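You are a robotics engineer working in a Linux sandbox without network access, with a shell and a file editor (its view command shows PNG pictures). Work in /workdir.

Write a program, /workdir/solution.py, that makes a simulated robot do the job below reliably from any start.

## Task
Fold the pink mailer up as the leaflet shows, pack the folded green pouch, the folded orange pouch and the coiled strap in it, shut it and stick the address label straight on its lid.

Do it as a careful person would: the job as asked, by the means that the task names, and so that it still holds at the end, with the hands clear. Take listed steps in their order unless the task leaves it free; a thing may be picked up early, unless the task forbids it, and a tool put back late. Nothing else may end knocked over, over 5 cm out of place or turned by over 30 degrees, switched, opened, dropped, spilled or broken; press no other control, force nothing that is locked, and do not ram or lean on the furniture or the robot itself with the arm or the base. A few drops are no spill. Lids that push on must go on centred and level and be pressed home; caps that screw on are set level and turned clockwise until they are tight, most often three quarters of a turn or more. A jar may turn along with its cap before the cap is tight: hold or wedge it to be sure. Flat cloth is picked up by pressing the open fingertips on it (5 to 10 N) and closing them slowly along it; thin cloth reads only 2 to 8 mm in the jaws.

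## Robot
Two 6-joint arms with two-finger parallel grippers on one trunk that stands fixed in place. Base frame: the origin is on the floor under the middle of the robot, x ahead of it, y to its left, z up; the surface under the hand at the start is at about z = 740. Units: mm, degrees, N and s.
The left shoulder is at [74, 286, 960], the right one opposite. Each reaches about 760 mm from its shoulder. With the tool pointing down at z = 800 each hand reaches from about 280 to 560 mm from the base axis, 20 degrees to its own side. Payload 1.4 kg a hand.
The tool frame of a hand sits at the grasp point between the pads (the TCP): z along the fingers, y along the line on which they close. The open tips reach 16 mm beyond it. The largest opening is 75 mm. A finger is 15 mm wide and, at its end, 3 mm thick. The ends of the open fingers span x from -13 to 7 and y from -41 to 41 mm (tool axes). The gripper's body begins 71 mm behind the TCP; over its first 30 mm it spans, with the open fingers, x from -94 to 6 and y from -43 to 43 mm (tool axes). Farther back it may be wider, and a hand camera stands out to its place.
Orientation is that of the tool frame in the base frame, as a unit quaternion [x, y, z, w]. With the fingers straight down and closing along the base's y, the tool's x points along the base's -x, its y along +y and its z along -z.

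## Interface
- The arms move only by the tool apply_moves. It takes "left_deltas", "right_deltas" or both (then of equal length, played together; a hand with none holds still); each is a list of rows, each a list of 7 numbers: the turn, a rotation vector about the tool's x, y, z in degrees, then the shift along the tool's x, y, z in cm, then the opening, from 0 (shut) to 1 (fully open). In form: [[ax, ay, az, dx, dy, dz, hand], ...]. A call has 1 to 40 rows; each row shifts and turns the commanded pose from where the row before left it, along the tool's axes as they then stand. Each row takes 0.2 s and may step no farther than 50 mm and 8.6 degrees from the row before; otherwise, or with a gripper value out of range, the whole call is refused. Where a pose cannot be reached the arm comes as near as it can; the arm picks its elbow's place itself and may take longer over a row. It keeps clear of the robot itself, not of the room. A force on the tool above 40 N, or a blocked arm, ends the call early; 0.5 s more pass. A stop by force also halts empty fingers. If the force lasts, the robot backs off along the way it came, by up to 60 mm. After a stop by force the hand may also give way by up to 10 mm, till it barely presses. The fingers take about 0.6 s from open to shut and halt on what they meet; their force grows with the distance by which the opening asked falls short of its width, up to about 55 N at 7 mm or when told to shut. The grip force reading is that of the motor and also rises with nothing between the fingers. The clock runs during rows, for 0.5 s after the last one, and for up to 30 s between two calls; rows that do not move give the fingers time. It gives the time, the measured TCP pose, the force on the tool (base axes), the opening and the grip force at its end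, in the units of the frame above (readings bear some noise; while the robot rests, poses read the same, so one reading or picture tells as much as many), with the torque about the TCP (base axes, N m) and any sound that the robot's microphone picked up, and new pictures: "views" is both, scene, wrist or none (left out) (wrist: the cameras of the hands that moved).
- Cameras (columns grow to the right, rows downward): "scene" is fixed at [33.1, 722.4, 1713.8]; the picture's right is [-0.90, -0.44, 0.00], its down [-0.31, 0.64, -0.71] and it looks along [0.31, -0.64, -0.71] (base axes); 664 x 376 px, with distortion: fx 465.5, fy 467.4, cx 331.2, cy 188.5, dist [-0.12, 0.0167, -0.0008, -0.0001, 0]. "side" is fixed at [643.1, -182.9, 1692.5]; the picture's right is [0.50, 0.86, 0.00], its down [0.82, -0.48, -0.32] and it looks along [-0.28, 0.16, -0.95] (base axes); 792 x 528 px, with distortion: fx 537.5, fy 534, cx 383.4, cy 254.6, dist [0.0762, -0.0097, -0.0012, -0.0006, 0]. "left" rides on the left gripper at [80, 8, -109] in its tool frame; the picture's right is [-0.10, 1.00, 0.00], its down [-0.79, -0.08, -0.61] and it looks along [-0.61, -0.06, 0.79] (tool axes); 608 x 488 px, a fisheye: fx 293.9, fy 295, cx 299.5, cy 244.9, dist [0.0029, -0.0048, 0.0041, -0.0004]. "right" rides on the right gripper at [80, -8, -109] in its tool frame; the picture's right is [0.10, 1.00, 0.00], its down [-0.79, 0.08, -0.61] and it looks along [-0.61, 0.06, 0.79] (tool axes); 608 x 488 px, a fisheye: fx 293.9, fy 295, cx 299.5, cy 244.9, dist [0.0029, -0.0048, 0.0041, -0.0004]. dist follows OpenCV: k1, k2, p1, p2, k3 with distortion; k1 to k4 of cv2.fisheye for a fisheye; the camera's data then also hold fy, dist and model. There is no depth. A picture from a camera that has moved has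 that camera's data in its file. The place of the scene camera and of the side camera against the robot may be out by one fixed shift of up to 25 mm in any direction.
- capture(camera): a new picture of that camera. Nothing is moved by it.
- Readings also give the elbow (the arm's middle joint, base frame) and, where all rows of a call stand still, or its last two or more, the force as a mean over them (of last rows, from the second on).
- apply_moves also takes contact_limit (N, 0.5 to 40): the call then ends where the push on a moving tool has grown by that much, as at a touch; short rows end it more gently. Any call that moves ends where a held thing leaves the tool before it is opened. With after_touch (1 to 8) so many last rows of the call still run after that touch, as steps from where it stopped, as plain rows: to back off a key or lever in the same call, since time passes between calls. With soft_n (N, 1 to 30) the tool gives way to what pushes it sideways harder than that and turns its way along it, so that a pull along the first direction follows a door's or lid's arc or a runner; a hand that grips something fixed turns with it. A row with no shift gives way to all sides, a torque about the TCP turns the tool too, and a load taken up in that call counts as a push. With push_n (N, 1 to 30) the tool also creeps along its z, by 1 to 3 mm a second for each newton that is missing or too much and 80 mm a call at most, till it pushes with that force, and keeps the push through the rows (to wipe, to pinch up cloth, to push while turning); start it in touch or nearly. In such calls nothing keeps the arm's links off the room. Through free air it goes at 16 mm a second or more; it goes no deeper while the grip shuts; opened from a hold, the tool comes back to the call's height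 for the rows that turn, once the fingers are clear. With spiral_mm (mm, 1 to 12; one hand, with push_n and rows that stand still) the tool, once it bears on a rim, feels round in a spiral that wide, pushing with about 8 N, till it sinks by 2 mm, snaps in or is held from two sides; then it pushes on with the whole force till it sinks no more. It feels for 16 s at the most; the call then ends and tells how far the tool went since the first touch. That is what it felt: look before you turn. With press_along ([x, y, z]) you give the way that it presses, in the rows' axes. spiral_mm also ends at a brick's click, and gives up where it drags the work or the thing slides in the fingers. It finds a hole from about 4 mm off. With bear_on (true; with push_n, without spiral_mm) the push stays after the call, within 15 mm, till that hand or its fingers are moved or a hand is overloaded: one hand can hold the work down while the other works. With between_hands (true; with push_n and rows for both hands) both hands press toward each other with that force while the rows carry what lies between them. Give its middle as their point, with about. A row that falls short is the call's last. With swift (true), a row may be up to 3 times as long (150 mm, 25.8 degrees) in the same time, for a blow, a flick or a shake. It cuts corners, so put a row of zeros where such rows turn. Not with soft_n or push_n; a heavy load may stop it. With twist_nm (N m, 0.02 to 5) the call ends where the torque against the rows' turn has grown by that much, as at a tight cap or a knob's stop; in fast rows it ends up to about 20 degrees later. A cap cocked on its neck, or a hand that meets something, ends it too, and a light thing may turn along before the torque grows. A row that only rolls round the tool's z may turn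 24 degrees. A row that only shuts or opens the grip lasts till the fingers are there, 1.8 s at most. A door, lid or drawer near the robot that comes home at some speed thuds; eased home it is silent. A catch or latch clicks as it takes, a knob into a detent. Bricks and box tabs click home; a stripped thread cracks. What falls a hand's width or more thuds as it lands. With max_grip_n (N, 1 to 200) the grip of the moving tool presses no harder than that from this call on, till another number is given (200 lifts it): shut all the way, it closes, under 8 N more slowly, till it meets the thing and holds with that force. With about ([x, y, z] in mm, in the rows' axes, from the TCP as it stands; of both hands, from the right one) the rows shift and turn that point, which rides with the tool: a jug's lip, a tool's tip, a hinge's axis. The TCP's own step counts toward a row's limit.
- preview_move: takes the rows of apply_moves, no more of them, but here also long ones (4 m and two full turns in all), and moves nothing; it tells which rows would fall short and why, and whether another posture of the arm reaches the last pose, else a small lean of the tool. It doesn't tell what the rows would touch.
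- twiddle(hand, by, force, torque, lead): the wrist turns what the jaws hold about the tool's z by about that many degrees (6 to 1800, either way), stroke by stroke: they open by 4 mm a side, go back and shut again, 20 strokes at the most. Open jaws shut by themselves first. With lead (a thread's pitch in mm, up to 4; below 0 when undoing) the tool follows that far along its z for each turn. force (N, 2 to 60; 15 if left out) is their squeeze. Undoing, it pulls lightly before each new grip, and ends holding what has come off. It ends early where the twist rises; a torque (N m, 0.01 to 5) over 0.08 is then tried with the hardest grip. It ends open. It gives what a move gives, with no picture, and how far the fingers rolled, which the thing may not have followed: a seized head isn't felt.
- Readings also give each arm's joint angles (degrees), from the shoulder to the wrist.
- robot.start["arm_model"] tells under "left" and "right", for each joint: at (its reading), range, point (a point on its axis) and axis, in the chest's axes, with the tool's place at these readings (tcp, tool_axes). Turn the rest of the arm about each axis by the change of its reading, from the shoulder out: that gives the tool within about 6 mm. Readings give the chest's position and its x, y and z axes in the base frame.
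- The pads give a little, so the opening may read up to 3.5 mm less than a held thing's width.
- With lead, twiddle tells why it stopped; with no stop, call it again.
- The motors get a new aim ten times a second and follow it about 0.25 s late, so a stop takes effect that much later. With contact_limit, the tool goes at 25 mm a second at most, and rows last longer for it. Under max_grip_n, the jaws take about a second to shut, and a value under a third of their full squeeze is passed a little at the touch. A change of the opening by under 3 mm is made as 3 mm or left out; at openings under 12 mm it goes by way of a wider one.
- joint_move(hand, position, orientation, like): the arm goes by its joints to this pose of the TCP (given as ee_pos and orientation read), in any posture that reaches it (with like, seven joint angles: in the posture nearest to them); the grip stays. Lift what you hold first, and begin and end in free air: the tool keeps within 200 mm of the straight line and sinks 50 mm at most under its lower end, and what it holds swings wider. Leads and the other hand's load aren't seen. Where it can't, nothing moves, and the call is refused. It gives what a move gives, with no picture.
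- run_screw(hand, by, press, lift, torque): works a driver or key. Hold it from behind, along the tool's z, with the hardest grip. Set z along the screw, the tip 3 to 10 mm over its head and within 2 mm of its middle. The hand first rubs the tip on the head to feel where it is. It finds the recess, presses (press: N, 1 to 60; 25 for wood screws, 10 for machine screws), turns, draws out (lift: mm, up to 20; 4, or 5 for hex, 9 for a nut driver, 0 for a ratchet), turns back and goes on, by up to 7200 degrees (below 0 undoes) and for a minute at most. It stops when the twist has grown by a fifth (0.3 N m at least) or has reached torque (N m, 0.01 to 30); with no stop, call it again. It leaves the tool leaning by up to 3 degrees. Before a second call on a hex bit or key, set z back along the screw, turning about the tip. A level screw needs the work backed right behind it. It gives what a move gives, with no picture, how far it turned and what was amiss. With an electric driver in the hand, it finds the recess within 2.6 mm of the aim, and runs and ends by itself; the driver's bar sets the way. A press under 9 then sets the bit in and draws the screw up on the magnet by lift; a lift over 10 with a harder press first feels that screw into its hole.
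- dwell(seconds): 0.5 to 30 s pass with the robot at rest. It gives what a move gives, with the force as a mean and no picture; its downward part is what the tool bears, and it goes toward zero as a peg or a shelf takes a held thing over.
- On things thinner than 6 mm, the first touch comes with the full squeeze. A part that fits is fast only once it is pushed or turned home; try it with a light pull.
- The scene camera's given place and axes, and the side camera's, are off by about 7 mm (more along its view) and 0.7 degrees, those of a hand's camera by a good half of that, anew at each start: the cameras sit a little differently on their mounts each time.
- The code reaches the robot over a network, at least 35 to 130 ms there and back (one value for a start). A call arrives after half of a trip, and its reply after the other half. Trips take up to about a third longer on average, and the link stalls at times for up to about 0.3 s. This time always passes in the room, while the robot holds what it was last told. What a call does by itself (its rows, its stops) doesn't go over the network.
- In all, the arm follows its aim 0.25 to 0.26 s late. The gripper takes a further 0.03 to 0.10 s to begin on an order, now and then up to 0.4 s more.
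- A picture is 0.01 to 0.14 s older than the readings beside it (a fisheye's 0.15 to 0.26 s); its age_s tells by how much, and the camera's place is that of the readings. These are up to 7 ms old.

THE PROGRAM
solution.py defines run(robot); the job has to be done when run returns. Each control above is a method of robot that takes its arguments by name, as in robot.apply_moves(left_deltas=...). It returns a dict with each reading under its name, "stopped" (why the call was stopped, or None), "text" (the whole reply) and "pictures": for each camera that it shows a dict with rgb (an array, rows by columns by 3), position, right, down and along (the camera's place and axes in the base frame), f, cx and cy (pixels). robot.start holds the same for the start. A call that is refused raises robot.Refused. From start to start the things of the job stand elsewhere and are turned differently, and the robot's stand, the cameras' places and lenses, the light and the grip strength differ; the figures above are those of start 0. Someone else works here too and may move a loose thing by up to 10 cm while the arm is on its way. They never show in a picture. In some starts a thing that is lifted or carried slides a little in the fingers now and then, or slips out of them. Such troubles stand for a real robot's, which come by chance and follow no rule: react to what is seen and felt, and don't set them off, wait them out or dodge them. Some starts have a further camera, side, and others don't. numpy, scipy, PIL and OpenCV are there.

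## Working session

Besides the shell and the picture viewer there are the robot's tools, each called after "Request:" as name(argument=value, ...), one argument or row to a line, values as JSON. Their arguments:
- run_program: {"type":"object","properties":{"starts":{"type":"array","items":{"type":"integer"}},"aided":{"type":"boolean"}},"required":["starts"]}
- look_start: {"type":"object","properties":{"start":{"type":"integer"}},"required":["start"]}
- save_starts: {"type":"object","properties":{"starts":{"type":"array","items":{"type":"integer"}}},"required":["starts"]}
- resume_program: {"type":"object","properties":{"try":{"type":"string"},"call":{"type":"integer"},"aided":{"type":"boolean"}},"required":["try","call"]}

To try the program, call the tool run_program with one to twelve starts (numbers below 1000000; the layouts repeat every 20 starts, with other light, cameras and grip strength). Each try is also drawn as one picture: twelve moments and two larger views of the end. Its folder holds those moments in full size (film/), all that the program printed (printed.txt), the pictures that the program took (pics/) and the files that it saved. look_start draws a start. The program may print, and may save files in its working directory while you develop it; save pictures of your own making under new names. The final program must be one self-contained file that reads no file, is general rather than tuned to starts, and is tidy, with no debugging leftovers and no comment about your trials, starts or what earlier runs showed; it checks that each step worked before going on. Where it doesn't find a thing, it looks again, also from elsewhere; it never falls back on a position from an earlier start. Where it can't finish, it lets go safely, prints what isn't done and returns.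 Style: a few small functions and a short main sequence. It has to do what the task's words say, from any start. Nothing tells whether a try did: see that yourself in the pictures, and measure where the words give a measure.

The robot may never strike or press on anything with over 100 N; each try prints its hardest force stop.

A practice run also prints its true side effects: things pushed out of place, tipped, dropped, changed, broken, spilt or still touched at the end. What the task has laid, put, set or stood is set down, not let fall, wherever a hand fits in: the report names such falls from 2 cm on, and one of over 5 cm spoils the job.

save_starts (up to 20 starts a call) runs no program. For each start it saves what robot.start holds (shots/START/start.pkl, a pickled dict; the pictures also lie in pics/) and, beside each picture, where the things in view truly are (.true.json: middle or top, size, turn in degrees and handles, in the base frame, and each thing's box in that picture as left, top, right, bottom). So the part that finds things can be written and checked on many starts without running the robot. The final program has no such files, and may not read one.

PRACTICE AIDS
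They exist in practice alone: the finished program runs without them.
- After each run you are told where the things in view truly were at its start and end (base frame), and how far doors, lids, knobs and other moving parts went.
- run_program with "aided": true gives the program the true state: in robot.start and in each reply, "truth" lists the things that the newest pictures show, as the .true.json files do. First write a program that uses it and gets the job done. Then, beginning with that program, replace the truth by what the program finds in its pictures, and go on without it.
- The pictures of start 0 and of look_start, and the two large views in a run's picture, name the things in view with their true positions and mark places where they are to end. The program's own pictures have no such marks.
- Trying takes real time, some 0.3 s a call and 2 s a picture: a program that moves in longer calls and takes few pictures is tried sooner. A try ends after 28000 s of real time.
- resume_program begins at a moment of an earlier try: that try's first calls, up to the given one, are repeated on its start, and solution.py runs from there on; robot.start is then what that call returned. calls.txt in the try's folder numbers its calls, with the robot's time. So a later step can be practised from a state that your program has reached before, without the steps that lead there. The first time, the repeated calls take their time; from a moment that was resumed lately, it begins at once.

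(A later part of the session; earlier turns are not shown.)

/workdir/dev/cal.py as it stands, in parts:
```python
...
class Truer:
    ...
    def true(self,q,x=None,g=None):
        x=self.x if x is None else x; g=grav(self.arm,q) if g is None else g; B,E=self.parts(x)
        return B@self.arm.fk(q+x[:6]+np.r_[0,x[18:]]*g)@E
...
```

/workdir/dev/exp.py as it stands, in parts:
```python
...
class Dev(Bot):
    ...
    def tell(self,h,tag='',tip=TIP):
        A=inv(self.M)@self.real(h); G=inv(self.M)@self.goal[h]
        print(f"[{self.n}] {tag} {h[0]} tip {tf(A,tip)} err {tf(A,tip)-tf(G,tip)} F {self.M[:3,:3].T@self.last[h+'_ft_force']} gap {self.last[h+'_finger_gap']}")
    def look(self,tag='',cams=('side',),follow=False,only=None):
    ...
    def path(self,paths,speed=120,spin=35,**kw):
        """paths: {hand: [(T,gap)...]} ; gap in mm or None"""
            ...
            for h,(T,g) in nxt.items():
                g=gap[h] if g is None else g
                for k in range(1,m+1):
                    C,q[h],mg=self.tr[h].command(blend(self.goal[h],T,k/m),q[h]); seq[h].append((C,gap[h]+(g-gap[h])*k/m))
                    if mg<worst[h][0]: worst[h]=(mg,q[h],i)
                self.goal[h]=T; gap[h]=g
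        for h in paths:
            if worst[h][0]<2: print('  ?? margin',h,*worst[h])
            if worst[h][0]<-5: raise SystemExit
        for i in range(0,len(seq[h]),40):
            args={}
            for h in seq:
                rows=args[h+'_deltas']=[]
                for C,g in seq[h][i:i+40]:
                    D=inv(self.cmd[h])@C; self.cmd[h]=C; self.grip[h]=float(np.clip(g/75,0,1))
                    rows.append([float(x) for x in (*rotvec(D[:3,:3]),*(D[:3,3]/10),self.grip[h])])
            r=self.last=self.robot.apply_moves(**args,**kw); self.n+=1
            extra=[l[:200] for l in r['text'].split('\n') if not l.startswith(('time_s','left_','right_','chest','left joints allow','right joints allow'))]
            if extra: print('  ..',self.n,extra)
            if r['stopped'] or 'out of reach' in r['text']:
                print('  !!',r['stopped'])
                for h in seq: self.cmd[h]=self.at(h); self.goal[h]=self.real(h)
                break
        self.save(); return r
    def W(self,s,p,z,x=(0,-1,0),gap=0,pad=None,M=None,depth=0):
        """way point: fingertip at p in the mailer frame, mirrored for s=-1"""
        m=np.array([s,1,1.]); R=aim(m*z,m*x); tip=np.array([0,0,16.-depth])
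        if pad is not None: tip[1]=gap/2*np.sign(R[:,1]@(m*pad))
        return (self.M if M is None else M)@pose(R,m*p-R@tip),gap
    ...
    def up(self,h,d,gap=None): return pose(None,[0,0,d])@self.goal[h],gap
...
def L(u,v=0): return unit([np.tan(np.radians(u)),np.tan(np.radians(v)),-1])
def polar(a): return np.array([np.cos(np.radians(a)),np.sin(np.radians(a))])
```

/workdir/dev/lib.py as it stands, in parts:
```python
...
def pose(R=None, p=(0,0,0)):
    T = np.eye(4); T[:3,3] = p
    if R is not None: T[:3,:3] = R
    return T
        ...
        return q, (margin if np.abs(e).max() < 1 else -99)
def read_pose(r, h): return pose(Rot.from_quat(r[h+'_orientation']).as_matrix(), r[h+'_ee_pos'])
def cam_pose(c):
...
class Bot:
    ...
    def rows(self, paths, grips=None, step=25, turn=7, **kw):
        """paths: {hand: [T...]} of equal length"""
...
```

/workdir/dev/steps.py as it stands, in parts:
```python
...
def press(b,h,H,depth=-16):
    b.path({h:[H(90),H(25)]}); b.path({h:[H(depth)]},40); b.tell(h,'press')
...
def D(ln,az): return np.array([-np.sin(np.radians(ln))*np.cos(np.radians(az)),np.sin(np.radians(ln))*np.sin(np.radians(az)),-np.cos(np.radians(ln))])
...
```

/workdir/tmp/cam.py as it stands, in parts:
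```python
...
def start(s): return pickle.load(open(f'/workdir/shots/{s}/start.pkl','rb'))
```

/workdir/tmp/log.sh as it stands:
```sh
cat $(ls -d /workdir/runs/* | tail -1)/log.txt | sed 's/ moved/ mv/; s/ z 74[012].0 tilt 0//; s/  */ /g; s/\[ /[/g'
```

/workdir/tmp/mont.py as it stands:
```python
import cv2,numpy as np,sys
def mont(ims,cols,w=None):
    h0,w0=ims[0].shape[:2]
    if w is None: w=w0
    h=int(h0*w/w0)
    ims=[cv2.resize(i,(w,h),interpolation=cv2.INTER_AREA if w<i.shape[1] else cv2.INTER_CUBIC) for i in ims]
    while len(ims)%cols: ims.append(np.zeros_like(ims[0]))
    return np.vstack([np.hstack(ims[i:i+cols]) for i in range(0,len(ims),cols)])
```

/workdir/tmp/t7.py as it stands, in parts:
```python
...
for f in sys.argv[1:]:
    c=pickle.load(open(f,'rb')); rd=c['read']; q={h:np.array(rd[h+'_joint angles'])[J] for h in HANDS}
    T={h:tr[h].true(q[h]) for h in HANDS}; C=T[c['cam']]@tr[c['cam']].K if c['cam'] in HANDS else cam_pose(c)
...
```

View /workdir/tmp/o.png

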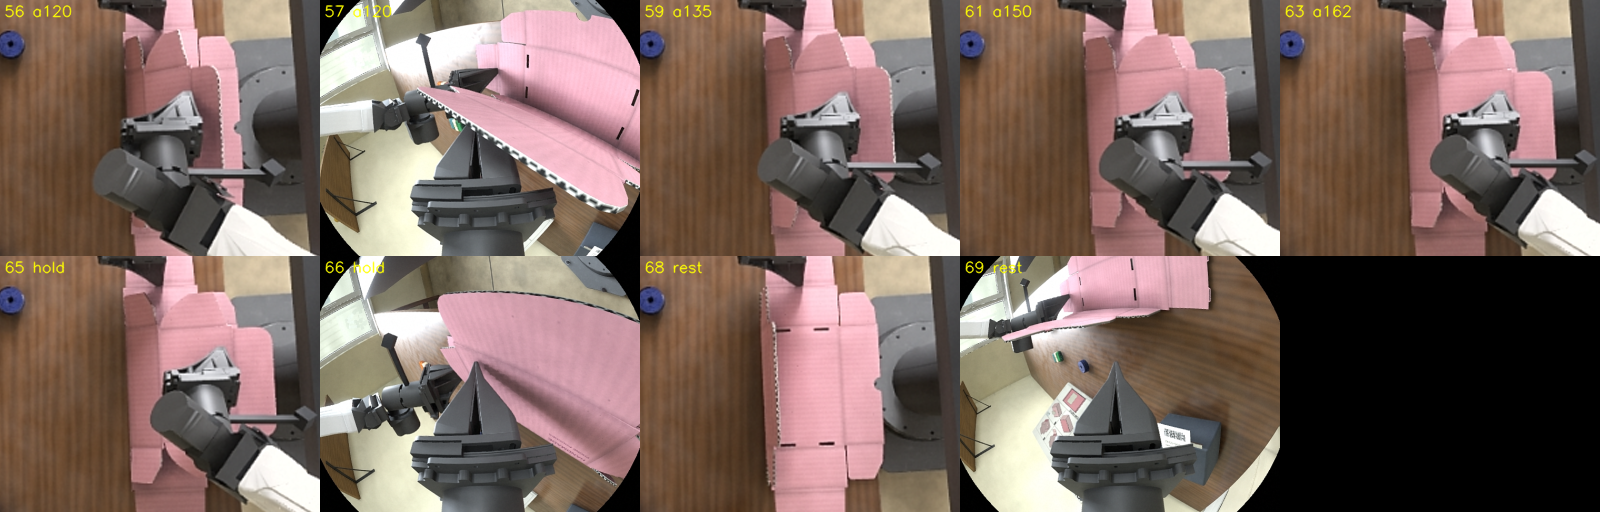

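```bash
cd /workdir
cat >> dev/steps.py <<'EOF'
def front(b,a,u,r,ln,az,off=0,s=-1):
    v,z=np.array([56.6,1.4])+r*polar(a)+off*polar(a-90); return b.W(s,[u,-v,z],D(ln,az))
EOF
cat > solution.py <<'EOF'
import sys; sys.path.insert(0,'/workdir/dev')
from steps import *
def run(robot):
    b=Dev(robot,('027_start1',69))
    T=lambda v,z:b.W(1,[0,v,z],L(-20,30),x=(-1,0,0))
    b.path({'right':[b.up('right',60),b.W(1,[170,-20,200],L(-25,10),x=(-1,-1,0)),T(20,205),T(45,205)]})
    b.path({'left':[b.W(-1,[220,60,150],D(45,0)),b.W(-1,[180,-110,60],D(55,25)),b.W(-1,[165,-135,10],D(60,25))]})
    b.path({'right':[T(135,190)]},50); b.look('tipped',('side','left'))
    b.path({'left':[front(b,6,65,42,60,25)]},80); b.tell('left')
    b.path({'right':[T(60,205)]},60); b.look('free',('side','left'))
    H=lambda z:b.W(1,[-15,20,z],L(-25,8),x=(-1,0,0))
    press(b,'right',H,-32); b.look('held',('side','left'))
    for a0,a in((6,45),(45,90),(90,130),(130,165)):
        b.path({'left':[front(b,x,65-x/6,45+x/15,60-x/12,25,min(x/20,3)) for x in np.arange(a0,a+1,5)]},50); b.tell('left'); b.look(f'a{a}',('left','side'))
EOF
```

```text
(no output)
```

Request:
resume_program(
  try="027_start1",
  call=69,
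  aided=true,
)

```text
start 1: the program ran to its end; ended at 92 s after 0 calls; force stops 0; side effects: post box right roll is still touched; picture: runs/028_start1/film.png
truly, at the start (base frame, mm): pink mailer middle [390.0, 30.0, 741.0], turned -79.0 degrees; folded green pouch middle [590.0, -368.0, 749.0], turned -75.0 degrees; pink mailer inside top [394.0, 31.0, 743.0], turned -79.0 degrees; folded orange pouch middle [447.0, -394.0, 749.0], turned 95.0 degrees; coiled strap middle [584.0, -140.0, 749.0], turned -96.0 degrees; address label middle [617.0, 230.0, 815.0], turned -74.0 degrees; pink mailer left inner wall middle [353.0, 220.0, 741.0], turned to 0.0 degrees (shut 90.0, open 0.0); pink mailer left wall top middle [359.0, 188.0, 741.0], turned to 0.0 degrees (shut 90.0, open 0.0); pink mailer left outer wall middle [366.0, 154.0, 741.0], turned to -0.0 degrees (shut 90.0, open 0.0); pink mailer left front ear middle [283.0, 129.0, 741.0], turned to -0.0 degrees (shut 90.0, open 0.0); pink mailer left back ear middle [452.0, 162.0, 741.0], turned to 0.0 degrees (shut 90.0, open 0.0); pink mailer left lid wing middle [539.0, 168.0, 741.0], turned to 0.0 degrees (shut 90.0, open 0.0)
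truly, at the end (base frame, mm): pink mailer middle [355.0, 10.0, 742.0], turned -91.0 degrees; folded green pouch middle [590.0, -368.0, 749.0], turned -75.0 degrees; pink mailer inside top [359.0, 10.0, 743.0], turned -91.0 degrees; folded orange pouch middle [447.0, -394.0, 749.0], turned 95.0 degrees; coiled strap middle [585.0, -139.0, 749.0], turned -96.0 degrees; address label middle [617.0, 230.0, 815.0], turned -74.0 degrees; pink mailer right wall top middle [351.0, -150.0, 741.0], turned to 0.1 degrees (shut 90.0, open 0.0); pink mailer right inner wall middle [351.0, -183.0, 742.0], turned to 0.0 degrees (shut 90.0, open 0.0); pink mailer right outer wall middle [352.0, -116.0, 741.0], turned to -0.0 degrees (shut 90.0, open 0.0); pink mailer right back ear middle [414.0, -109.0, 770.0], turned to -1.2 degrees (shut 90.0, open 0.0); pink mailer left lid wing middle [420.0, 116.0, 857.0], turned to 0.0 degrees (shut 90.0, open 0.0); pink mailer right front ear middle [267.0, -105.0, 742.0], turned to 1.4 degrees (shut 90.0, open 0.0); pink mailer right lid wing middle [415.0, -98.0, 857.0], turned to 0.8 degrees (shut 90.0, open 0.0); pink mailer left back ear middle [419.0, 126.0, 770.0], turned to -1.2 degrees (shut 90.0, open 0.0); pink mailer back wall middle [416.0, 9.0, 772.0], turned to 81.4 degrees (shut 90.0, open 0.0); pink mailer left inner wall middle [359.0, 204.0, 742.0], turned to 0.0 degrees (shut 90.0, open 0.0)
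truly, parts that move: pink mailer left inner wall turns from 90 (shut) to 0 (open) degrees: 0 at the start, 0 to 0 on the way, 0 at the end; pink mailer left wall top turns from 90 (shut) to 0 (open) degrees: 0 at the start, 0 to 0 on the way, 0 at the end; pink mailer left outer wall turns from 90 (shut) to 0 (open) degrees: -0 at the start, -0 to -0 on the way, 0 at the end; pink mailer left front ear turns from 90 (shut) to 0 (open) degrees: -0 at the start, -0 to -0 on the way, -0 at the end; pink mailer left back ear turns from 90 (shut) to 0 (open) degrees: 0 at the start, -1.2 to 0 on the way, -1.2 at the end; pink mailer left lid wing turns from 90 (shut) to 0 (open) degrees: 0 at the start, 0 to 0 on the way, 0 at the end; pink mailer back wall turns from 90 (shut) to 0 (open) degrees: 45.4 at the start, 45.4 to 139.2 on the way, 81.4 at the end; pink mailer lid turns from 90 (shut) to 0 (open) degrees: 0.5 at the start, 0.5 to 25.2 on the way, 24.9 at the end
```

```bash
cd /workdir; sh tmp/log.sh; python tmp/show.py last all 47-999 5 320
```

```text
 ?? margin right -12.123775176194016 [44. 1.5 119. 22.8 98.6 130.1] 2
Traceback (most recent call last):
  File "/workdir/tmp/show.py", line 21, in <module>
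    cv2.imwrite('/workdir/tmp/o.png',mont(ims,min(cols,len(ims)))); print(run,len(ims))
                                     ~~~~^^^^^^^^^^^^^^^^^^^^^^^^
  File "/workdir/tmp/mont.py", line 3, in mont
    h0,w0=ims[0].shape[:2]
          ~~~^^^
IndexError: list index out of range
```

View /workdir/tmp/o.png

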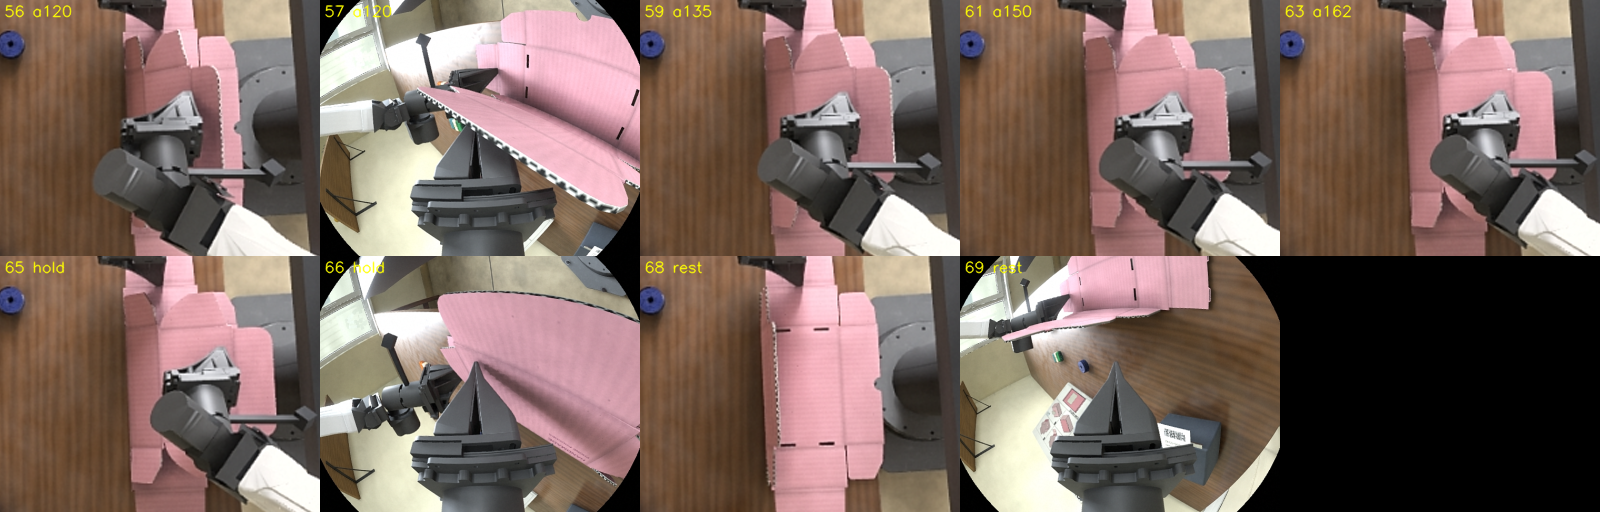

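```bash
cd /workdir; cat > dev/dry.py <<'EOF'
# offline IK/clearance check of solution.py: python dev/dry.py [start]
import sys,os; sys.path.insert(0,'/workdir/dev'); sys.path.insert(0,'/workdir')
from exp import *
import exp
from scipy.spatial import cKDTree
def body(arm,q,gap):
    """spheres (x,y,z,r) of hand and forearm"""
    T,_,P,A=arm.fk(q,True); g=gap/2; S=[]
    for s in(-1,1):
        S+=[(0,s*(g+2),12,5),(-10,s*(g+4),-8,12),(-20,s*(g+9),-30,18),(-55,s*(g+12),-45,18),(-10,s*(g+12),-50,18)]
        S+=[(x,s*25,-75,22) for x in(-12,-44,-76)]
    S+=[(-44,0,-110,32),(-44,0,-140,32),(0,0,-125,10),(30,0,-120,10),(60,0,-118,10),(85,0,-115,20)]
    S=np.array(S,float); S[:,:3]=tf(T,S[:,:3]); o=tf(T,[-44,0,-166])
    R=[(*(o+d*A[4]),32) for d in(-40,0,45)]+[(*(P[3]+(P[2]-P[3])*t),36) for t in np.linspace(0,1,7)]
    return np.vstack([S,R])
class Fake:
    class Refused(Exception): pass
    def __init__(s,start): s.start=start; s.b=None
    def reply(s):
        r=dict(s.b.last); r.update(text='',stopped=None)
        for h in HANDS:
            C=s.b.cmd[h]; q=s.b.arm[h].ik(C,s.b.q(h))[0] if h not in s.q else s.q[h]
            r[h+'_ee_pos']=C[:3,3]; r[h+'_orientation']=Rot.from_matrix(C[:3,:3]).as_quat(); r[h+'_joint angles']=np.insert(q,2,0); r[h+'_finger_gap']=s.b.grip[h]*75
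        return r
    def apply_moves(s,**k):
        b=s.b; rows={h:k.get(h+'_deltas') for h in HANDS}; T={h:b.cmd[h] for h in HANDS}; seq={h:[] for h in HANDS}
        n=max(len(r) for r in rows.values() if r)
        for h in HANDS:
            for r in (rows[h] or [[0]*6+[b.grip[h]]]*n)[::-1]:
                seq[h].insert(0,(T[h],r[6]*75)); T[h]=T[h]@inv(pose(Rot.from_rotvec(np.radians(r[:3])).as_matrix(),np.array(r[3:6])*10))
        s.q={h:b.q(h) for h in HANDS}; worst={}
        for i in range(n):
            B={}
            for h in HANDS:
                s.q[h],m=b.arm[h].ik(seq[h][i][0],s.q[h]); B[h]=body(b.arm[h],s.q[h],seq[h][i][1]); S=B[h]
                d=np.hypot(np.maximum(S[:,0]-110,0),np.maximum(np.abs(S[:,2]-890)-30,0))-S[:,3]
                for key,v in((h+' ik',m),(h+' bar',d.min()),(h+' table',(S[10:,2]-S[10:,3]).min()-740+12 if 0 else 99)): worst[key]=min(worst.get(key,(999,0)),(round(v),i))
            a,c=B.values(); d=(np.linalg.norm(a[:,None,:3]-c[None,:,:3],axis=2)-a[:,None,3]-c[None,:,3]).min(); worst['arms']=min(worst.get('arms',(999,0)),(round(d),i))
        bad={k:v for k,v in worst.items() if v[0]<(5 if 'ik' in k else 25)}
        if bad: print('   DRY',b.n+1,'rows',n,bad,file=sys.stderr)
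        return s.reply()
    def dwell(s,seconds): return s.reply()
sn=int(sys.argv[1]) if len(sys.argv)>1 else 1
os.makedirs(f'/workdir/tmp/dry_start{sn}',exist_ok=True); os.chdir(f'/workdir/tmp/dry_start{sn}')
st=pickle.load(open(f'/workdir/shots/{sn}/start.pkl','rb'))
import json
if 'truth' not in st:
    d=json.load(open(sorted(glob.glob(f'/workdir/shots/{sn}/pics/*side.true.json'))[0])); st['truth']=d if isinstance(d,list) else d.get('things',d)
f=Fake(st); f.q={}
init=Dev.__init__
def __init__(self,robot,resume=None):
    init(self,robot,resume); sys.stdout=sys.__stdout__; f.b=self
Dev.__init__=__init__; Dev.tell=lambda *a,**k:None; Dev.save=lambda s:None; Dev.strict=False
def look(self,tag='',cams=('side',),*a,**k): self.n+=len(cams); return {}
Dev.look=look
import solution; solution.run(f); print('dry done',f.b.n)
EOF
sed -i 's/if worst\[h\]\[0\]<-5: raise SystemExit/if worst[h][0]<-5 and getattr(self,"strict",True): raise SystemExit/' dev/exp.py
python - <<'EOF'
s=open('solution.py').read()
s=s.replace("T=lambda v,z:b.W(1,[0,v,z],L(-20,30),x=(-1,0,0))","T=lambda v,z:b.W(1,[0,v,z],L(-20,30),x=(1,0,0))").replace("x=(-1,-1,0)","x=(1,-1,0)").replace("L(-25,8),x=(-1,0,0)","L(-32,8),x=(1,0,0)").replace("[-15,20,z]","[0,20,z]")
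open('solution.py','w').write(s)
EOF
python dev/dry.py
```

```text
  .. 70 ['']
  .. 71 ['']
  .. 72 ['']
  .. 75 ['']
  .. 76 ['']
  .. 79 ['']
  .. 80 ['']
  .. 83 ['']
  .. 86 ['']
  .. 89 ['']
  .. 92 ['']
dry done 94   DRY 70 rows 22 {'left ik': (0, 0)}
   DRY 71 rows 15 {'left bar': (-1, 11)}
   DRY 89 rows 9 {'arms': (11, 8)}
   DRY 92 rows 8 {'arms': (8, 4)}
```

```bash
cd /workdir; sed -i "s/if not l.startswith(('time_s','left_','right_','chest','left joints allow','right joints allow'))\]/if l and not l.startswith(('time_s','left_','right_','chest','left joints allow','right joints allow'))]/" dev/exp.py
python - <<'EOF'
s=open('solution.py').read()
s=s.replace("b.W(-1,[180,-110,60],D(55,25)),b.W(-1,[165,-135,10],D(60,25))","b.W(-1,[180,-100,60],D(55,15)),b.W(-1,[165,-108,10],D(60,15))").replace("[0,20,z]","[15,20,z]").replace("65-x/6","65-x/12")
open('solution.py','w').write(s)
EOF
python dev/dry.py
```

```text
dry done 94   DRY 70 rows 22 {'left ik': (0, 0)}
   DRY 71 rows 14 {'left bar': (22, 11)}
```

Request:
resume_program(
  try="027_start1",
  call=69,
  aided=true,
)

```text
start 1: the program ran to its end; ended at 114 s after 25 calls; force stops 0; side effects: post box is still touched; picture: runs/029_start1/film.png
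truly, at the start (base frame, mm): pink mailer middle [390.0, 30.0, 741.0], turned -79.0 degrees; folded green pouch middle [590.0, -368.0, 749.0], turned -75.0 degrees; pink mailer inside top [394.0, 31.0, 743.0], turned -79.0 degrees; folded orange pouch middle [447.0, -394.0, 749.0], turned 95.0 degrees; coiled strap middle [584.0, -140.0, 749.0], turned -96.0 degrees; address label middle [617.0, 230.0, 815.0], turned -74.0 degrees; pink mailer left inner wall middle [353.0, 220.0, 741.0], turned to 0.0 degrees (shut 90.0, open 0.0); pink mailer left wall top middle [359.0, 188.0, 741.0], turned to 0.0 degrees (shut 90.0, open 0.0); pink mailer left outer wall middle [366.0, 154.0, 741.0], turned to -0.0 degrees (shut 90.0, open 0.0); pink mailer left front ear middle [283.0, 129.0, 741.0], turned to -0.0 degrees (shut 90.0, open 0.0); pink mailer left back ear middle [452.0, 162.0, 741.0], turned to 0.0 degrees (shut 90.0, open 0.0); pink mailer left lid wing middle [539.0, 168.0, 741.0], turned to 0.0 degrees (shut 90.0, open 0.0)
truly, at the end (base frame, mm): pink mailer middle [370.0, 25.0, 741.0], turned -91.0 degrees; folded green pouch middle [590.0, -368.0, 749.0], turned -75.0 degrees; pink mailer inside top [374.0, 25.0, 743.0], turned -91.0 degrees; folded orange pouch middle [447.0, -394.0, 749.0], turned 95.0 degrees; coiled strap middle [585.0, -139.0, 749.0], turned -96.0 degrees; address label middle [617.0, 230.0, 815.0], turned -74.0 degrees; pink mailer back wall middle [438.0, 24.0, 770.0], turned to 69.0 degrees (shut 90.0, open 0.0); pink mailer left front ear middle [287.0, 144.0, 742.0], turned to 0.0 degrees (shut 90.0, open 0.0); pink mailer right back ear middle [435.0, -93.0, 769.0], turned to -1.2 degrees (shut 90.0, open 0.0); pink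 mailer right outer wall middle [368.0, -101.0, 742.0], turned to 0.0 degrees (shut 90.0, open 0.0); pink mailer front wall middle [283.0, 27.0, 742.0], turned to 0.1 degrees (shut 90.0, open 0.0); pink mailer lid middle [459.0, 24.0, 852.0], turned to 9.8 degrees (shut 90.0, open 0.0); pink mailer left inner wall middle [374.0, 219.0, 742.0], turned to 0.0 degrees (shut 90.0, open 0.0); pink mailer right wall top middle [367.0, -135.0, 742.0], turned to 0.0 degrees (shut 90.0, open 0.0); pink mailer left wall top middle [373.0, 186.0, 742.0], turned to 0.1 degrees (shut 90.0, open 0.0); pink mailer right front ear middle [282.0, -90.0, 742.0], turned to 1.2 degrees (shut 90.0, open 0.0)
truly, parts that move: pink mailer left inner wall turns from 90 (shut) to 0 (open) degrees: 0 at the start, 0 to 0 on the way, 0 at the end; pink mailer left wall top turns from 90 (shut) to 0 (open) degrees: 0 at the start, 0 to 0.1 on the way, 0.1 at the end; pink mailer left outer wall turns from 90 (shut) to 0 (open) degrees: -0 at the start, -0 to -0 on the way, 0 at the end; pink mailer left front ear turns from 90 (shut) to 0 (open) degrees: -0 at the start, -0 to -0 on the way, 0 at the end; pink mailer left back ear turns from 90 (shut) to 0 (open) degrees: 0 at the start, -1.2 to 0 on the way, -1.2 at the end; pink mailer left lid wing turns from 90 (shut) to 0 (open) degrees: 0 at the start, 0 to 0 on the way, 0 at the end; pink mailer right wall top turns from 90 (shut) to 0 (open) degrees: 0.1 at the start, 0 to 0.1 on the way, 0 at the end; pink mailer right inner wall turns from 90 (shut) to 0 (open) degrees: 0 at the start, 0 to 0 on the way, 0 at the end
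```

```bash
cd /workdir; sh tmp/log.sh; python tmp/show.py last all 47-999 5 320
```

```text
 .. 71 ["left hand out of reach, approached as far as the arm can: row 11 (row 11: the arm would meet the robot's body; short by 12.0 mm and 1.0 degrees)"]
 !! None
[74] tipped t=102.4 mv [-0. 1.] 0 z 750.0 tilt 8 | bwall=68 Lbear=-1 lid=10 Rwing=1
 .. 75 ["left hand out of reach, approached as far as the arm can: row 1 (row 1: the arm would meet the robot's body; short by 15.0 mm and 1.0 degrees)"]
 !! None
[75] l tip [-185.4 -93.1 65.3] err [0. 0. 0.] F [-0.7 0.4 -0.4] gap 0.0
[78] free t=105.4 mv [0. 0.] 0 | bwall=68 Lbear=-1 lid=10 Rwing=1
[80] press r tip [-2.5 35.5 2.9] err [-17.5 15.5 34.9] F [5.6 -4.1 16.5] gap 0.0
[82] held t=110.2 mv [-15.3 14.7] 0 | bwall=69 lid=10 Rbear=-1 Rfear=1
 .. 83 ["left hand out of reach, approached as far as the arm can: row 1 (row 1: the arm would meet the robot's body; short by 9.0 mm and 1.0 degrees)"]
 !! None
[83] l tip [-185.4 -93.2 64.9] err [0. 0. 0.] F [0.4 1.2 -0.7] gap 0.0
[85] a45 t=111.2 mv [-15.3 14.7] 0 | bwall=69 lid=10 Rbear=-1 Rfear=1
 .. 86 ["left hand out of reach, approached as far as the arm can: row 1 (row 1: the arm would meet the robot's body; short by 10.0 mm and 1.0 degrees)"]
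 !! None
[86] l tip [-185.4 -93.3 64.9] err [0. 0. 0.] F [0.5 -0.2 -0.2] gap 0.0
[88] a90 t=112.2 mv [-15.3 14.7] 0 | bwall=69 lid=10 Rbear=-1 Rfear=1
 .. 89 ["left hand out of reach, approached as far as the arm can: row 1 (row 1: the arm would meet the robot's body; short by 10.0 mm and 1.0 degrees)"]
 !! None
[89] l tip [-185.4 -93.3 64.9] err [0. 0. 0.] F [-0.8 0.7 0.2] gap 0.0
[91] a130 t=113.2 mv [-15.3 14.7] 0 | bwall=69 lid=10 Rbear=-1 Rfear=1
 .. 92 ["left hand out of reach, approached as far as the arm can: row 1 (row 1: the arm would meet the robot's body; short by 9.0 mm and 1.0 degrees)"]
 !! None
[92] l tip [-185. -92.8 65.2] err [0. 0. 0.] F [-2. 2.2 -0.2] gap 0.0
[94] a165 t=114.2 mv [-15.3 14.7] 0 | bwall=69 lid=10 Rbear=-1 Rfear=1
/workdir/runs/029_start1 14
```

View /workdir/tmp/o.png

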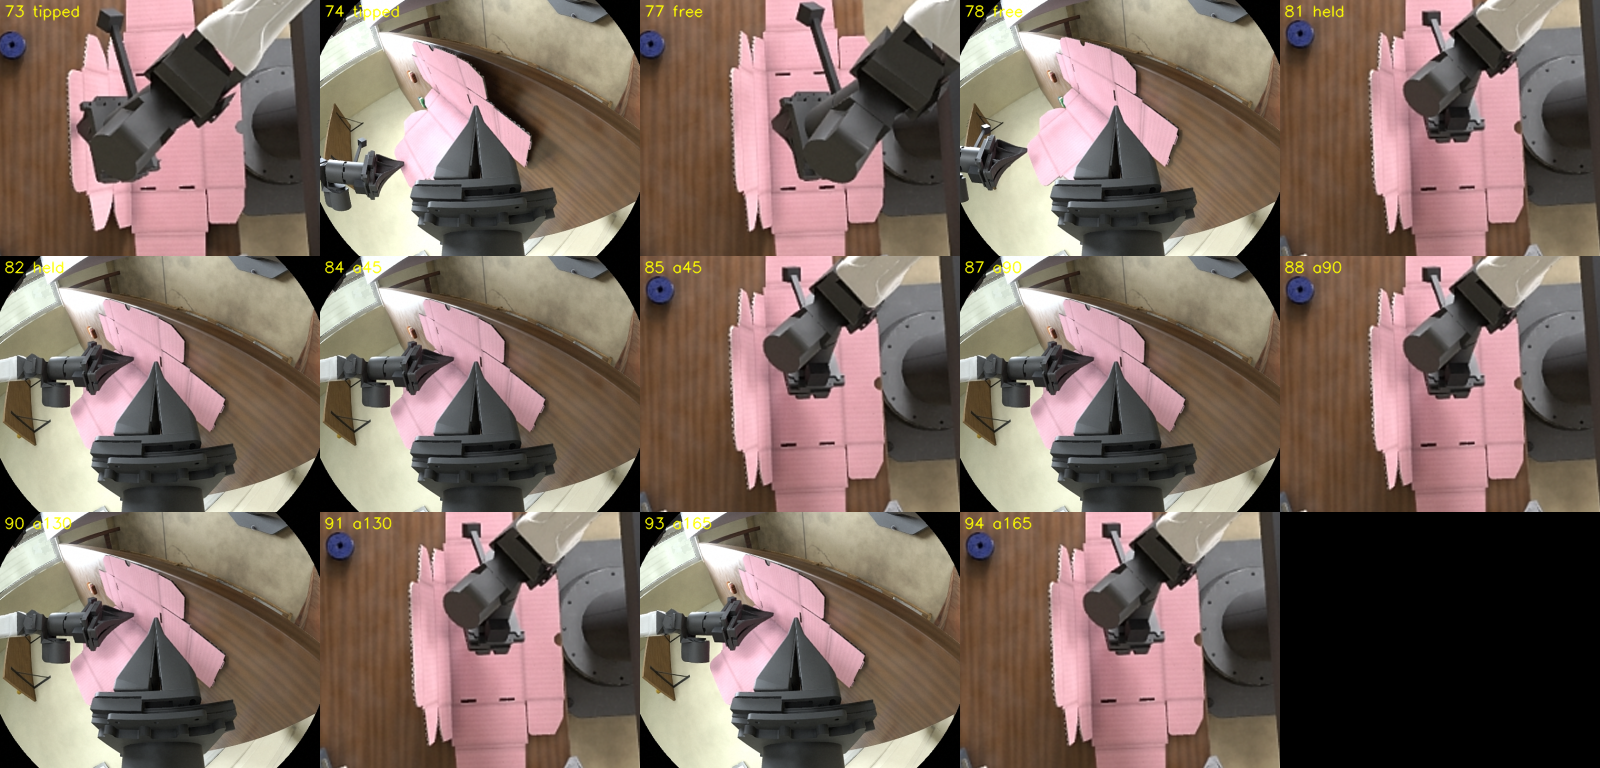

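```bash
cd /workdir; ls; wc -l dev/*.py solution.py
```

```text
dev
pics
runs
shots
solution.py
start0
tmp
   72 dev/cal.py
   56 dev/dry.py
  114 dev/exp.py
   51 dev/flat.py
  133 dev/lib.py
   33 dev/steps.py
   14 solution.py
  473 total
```

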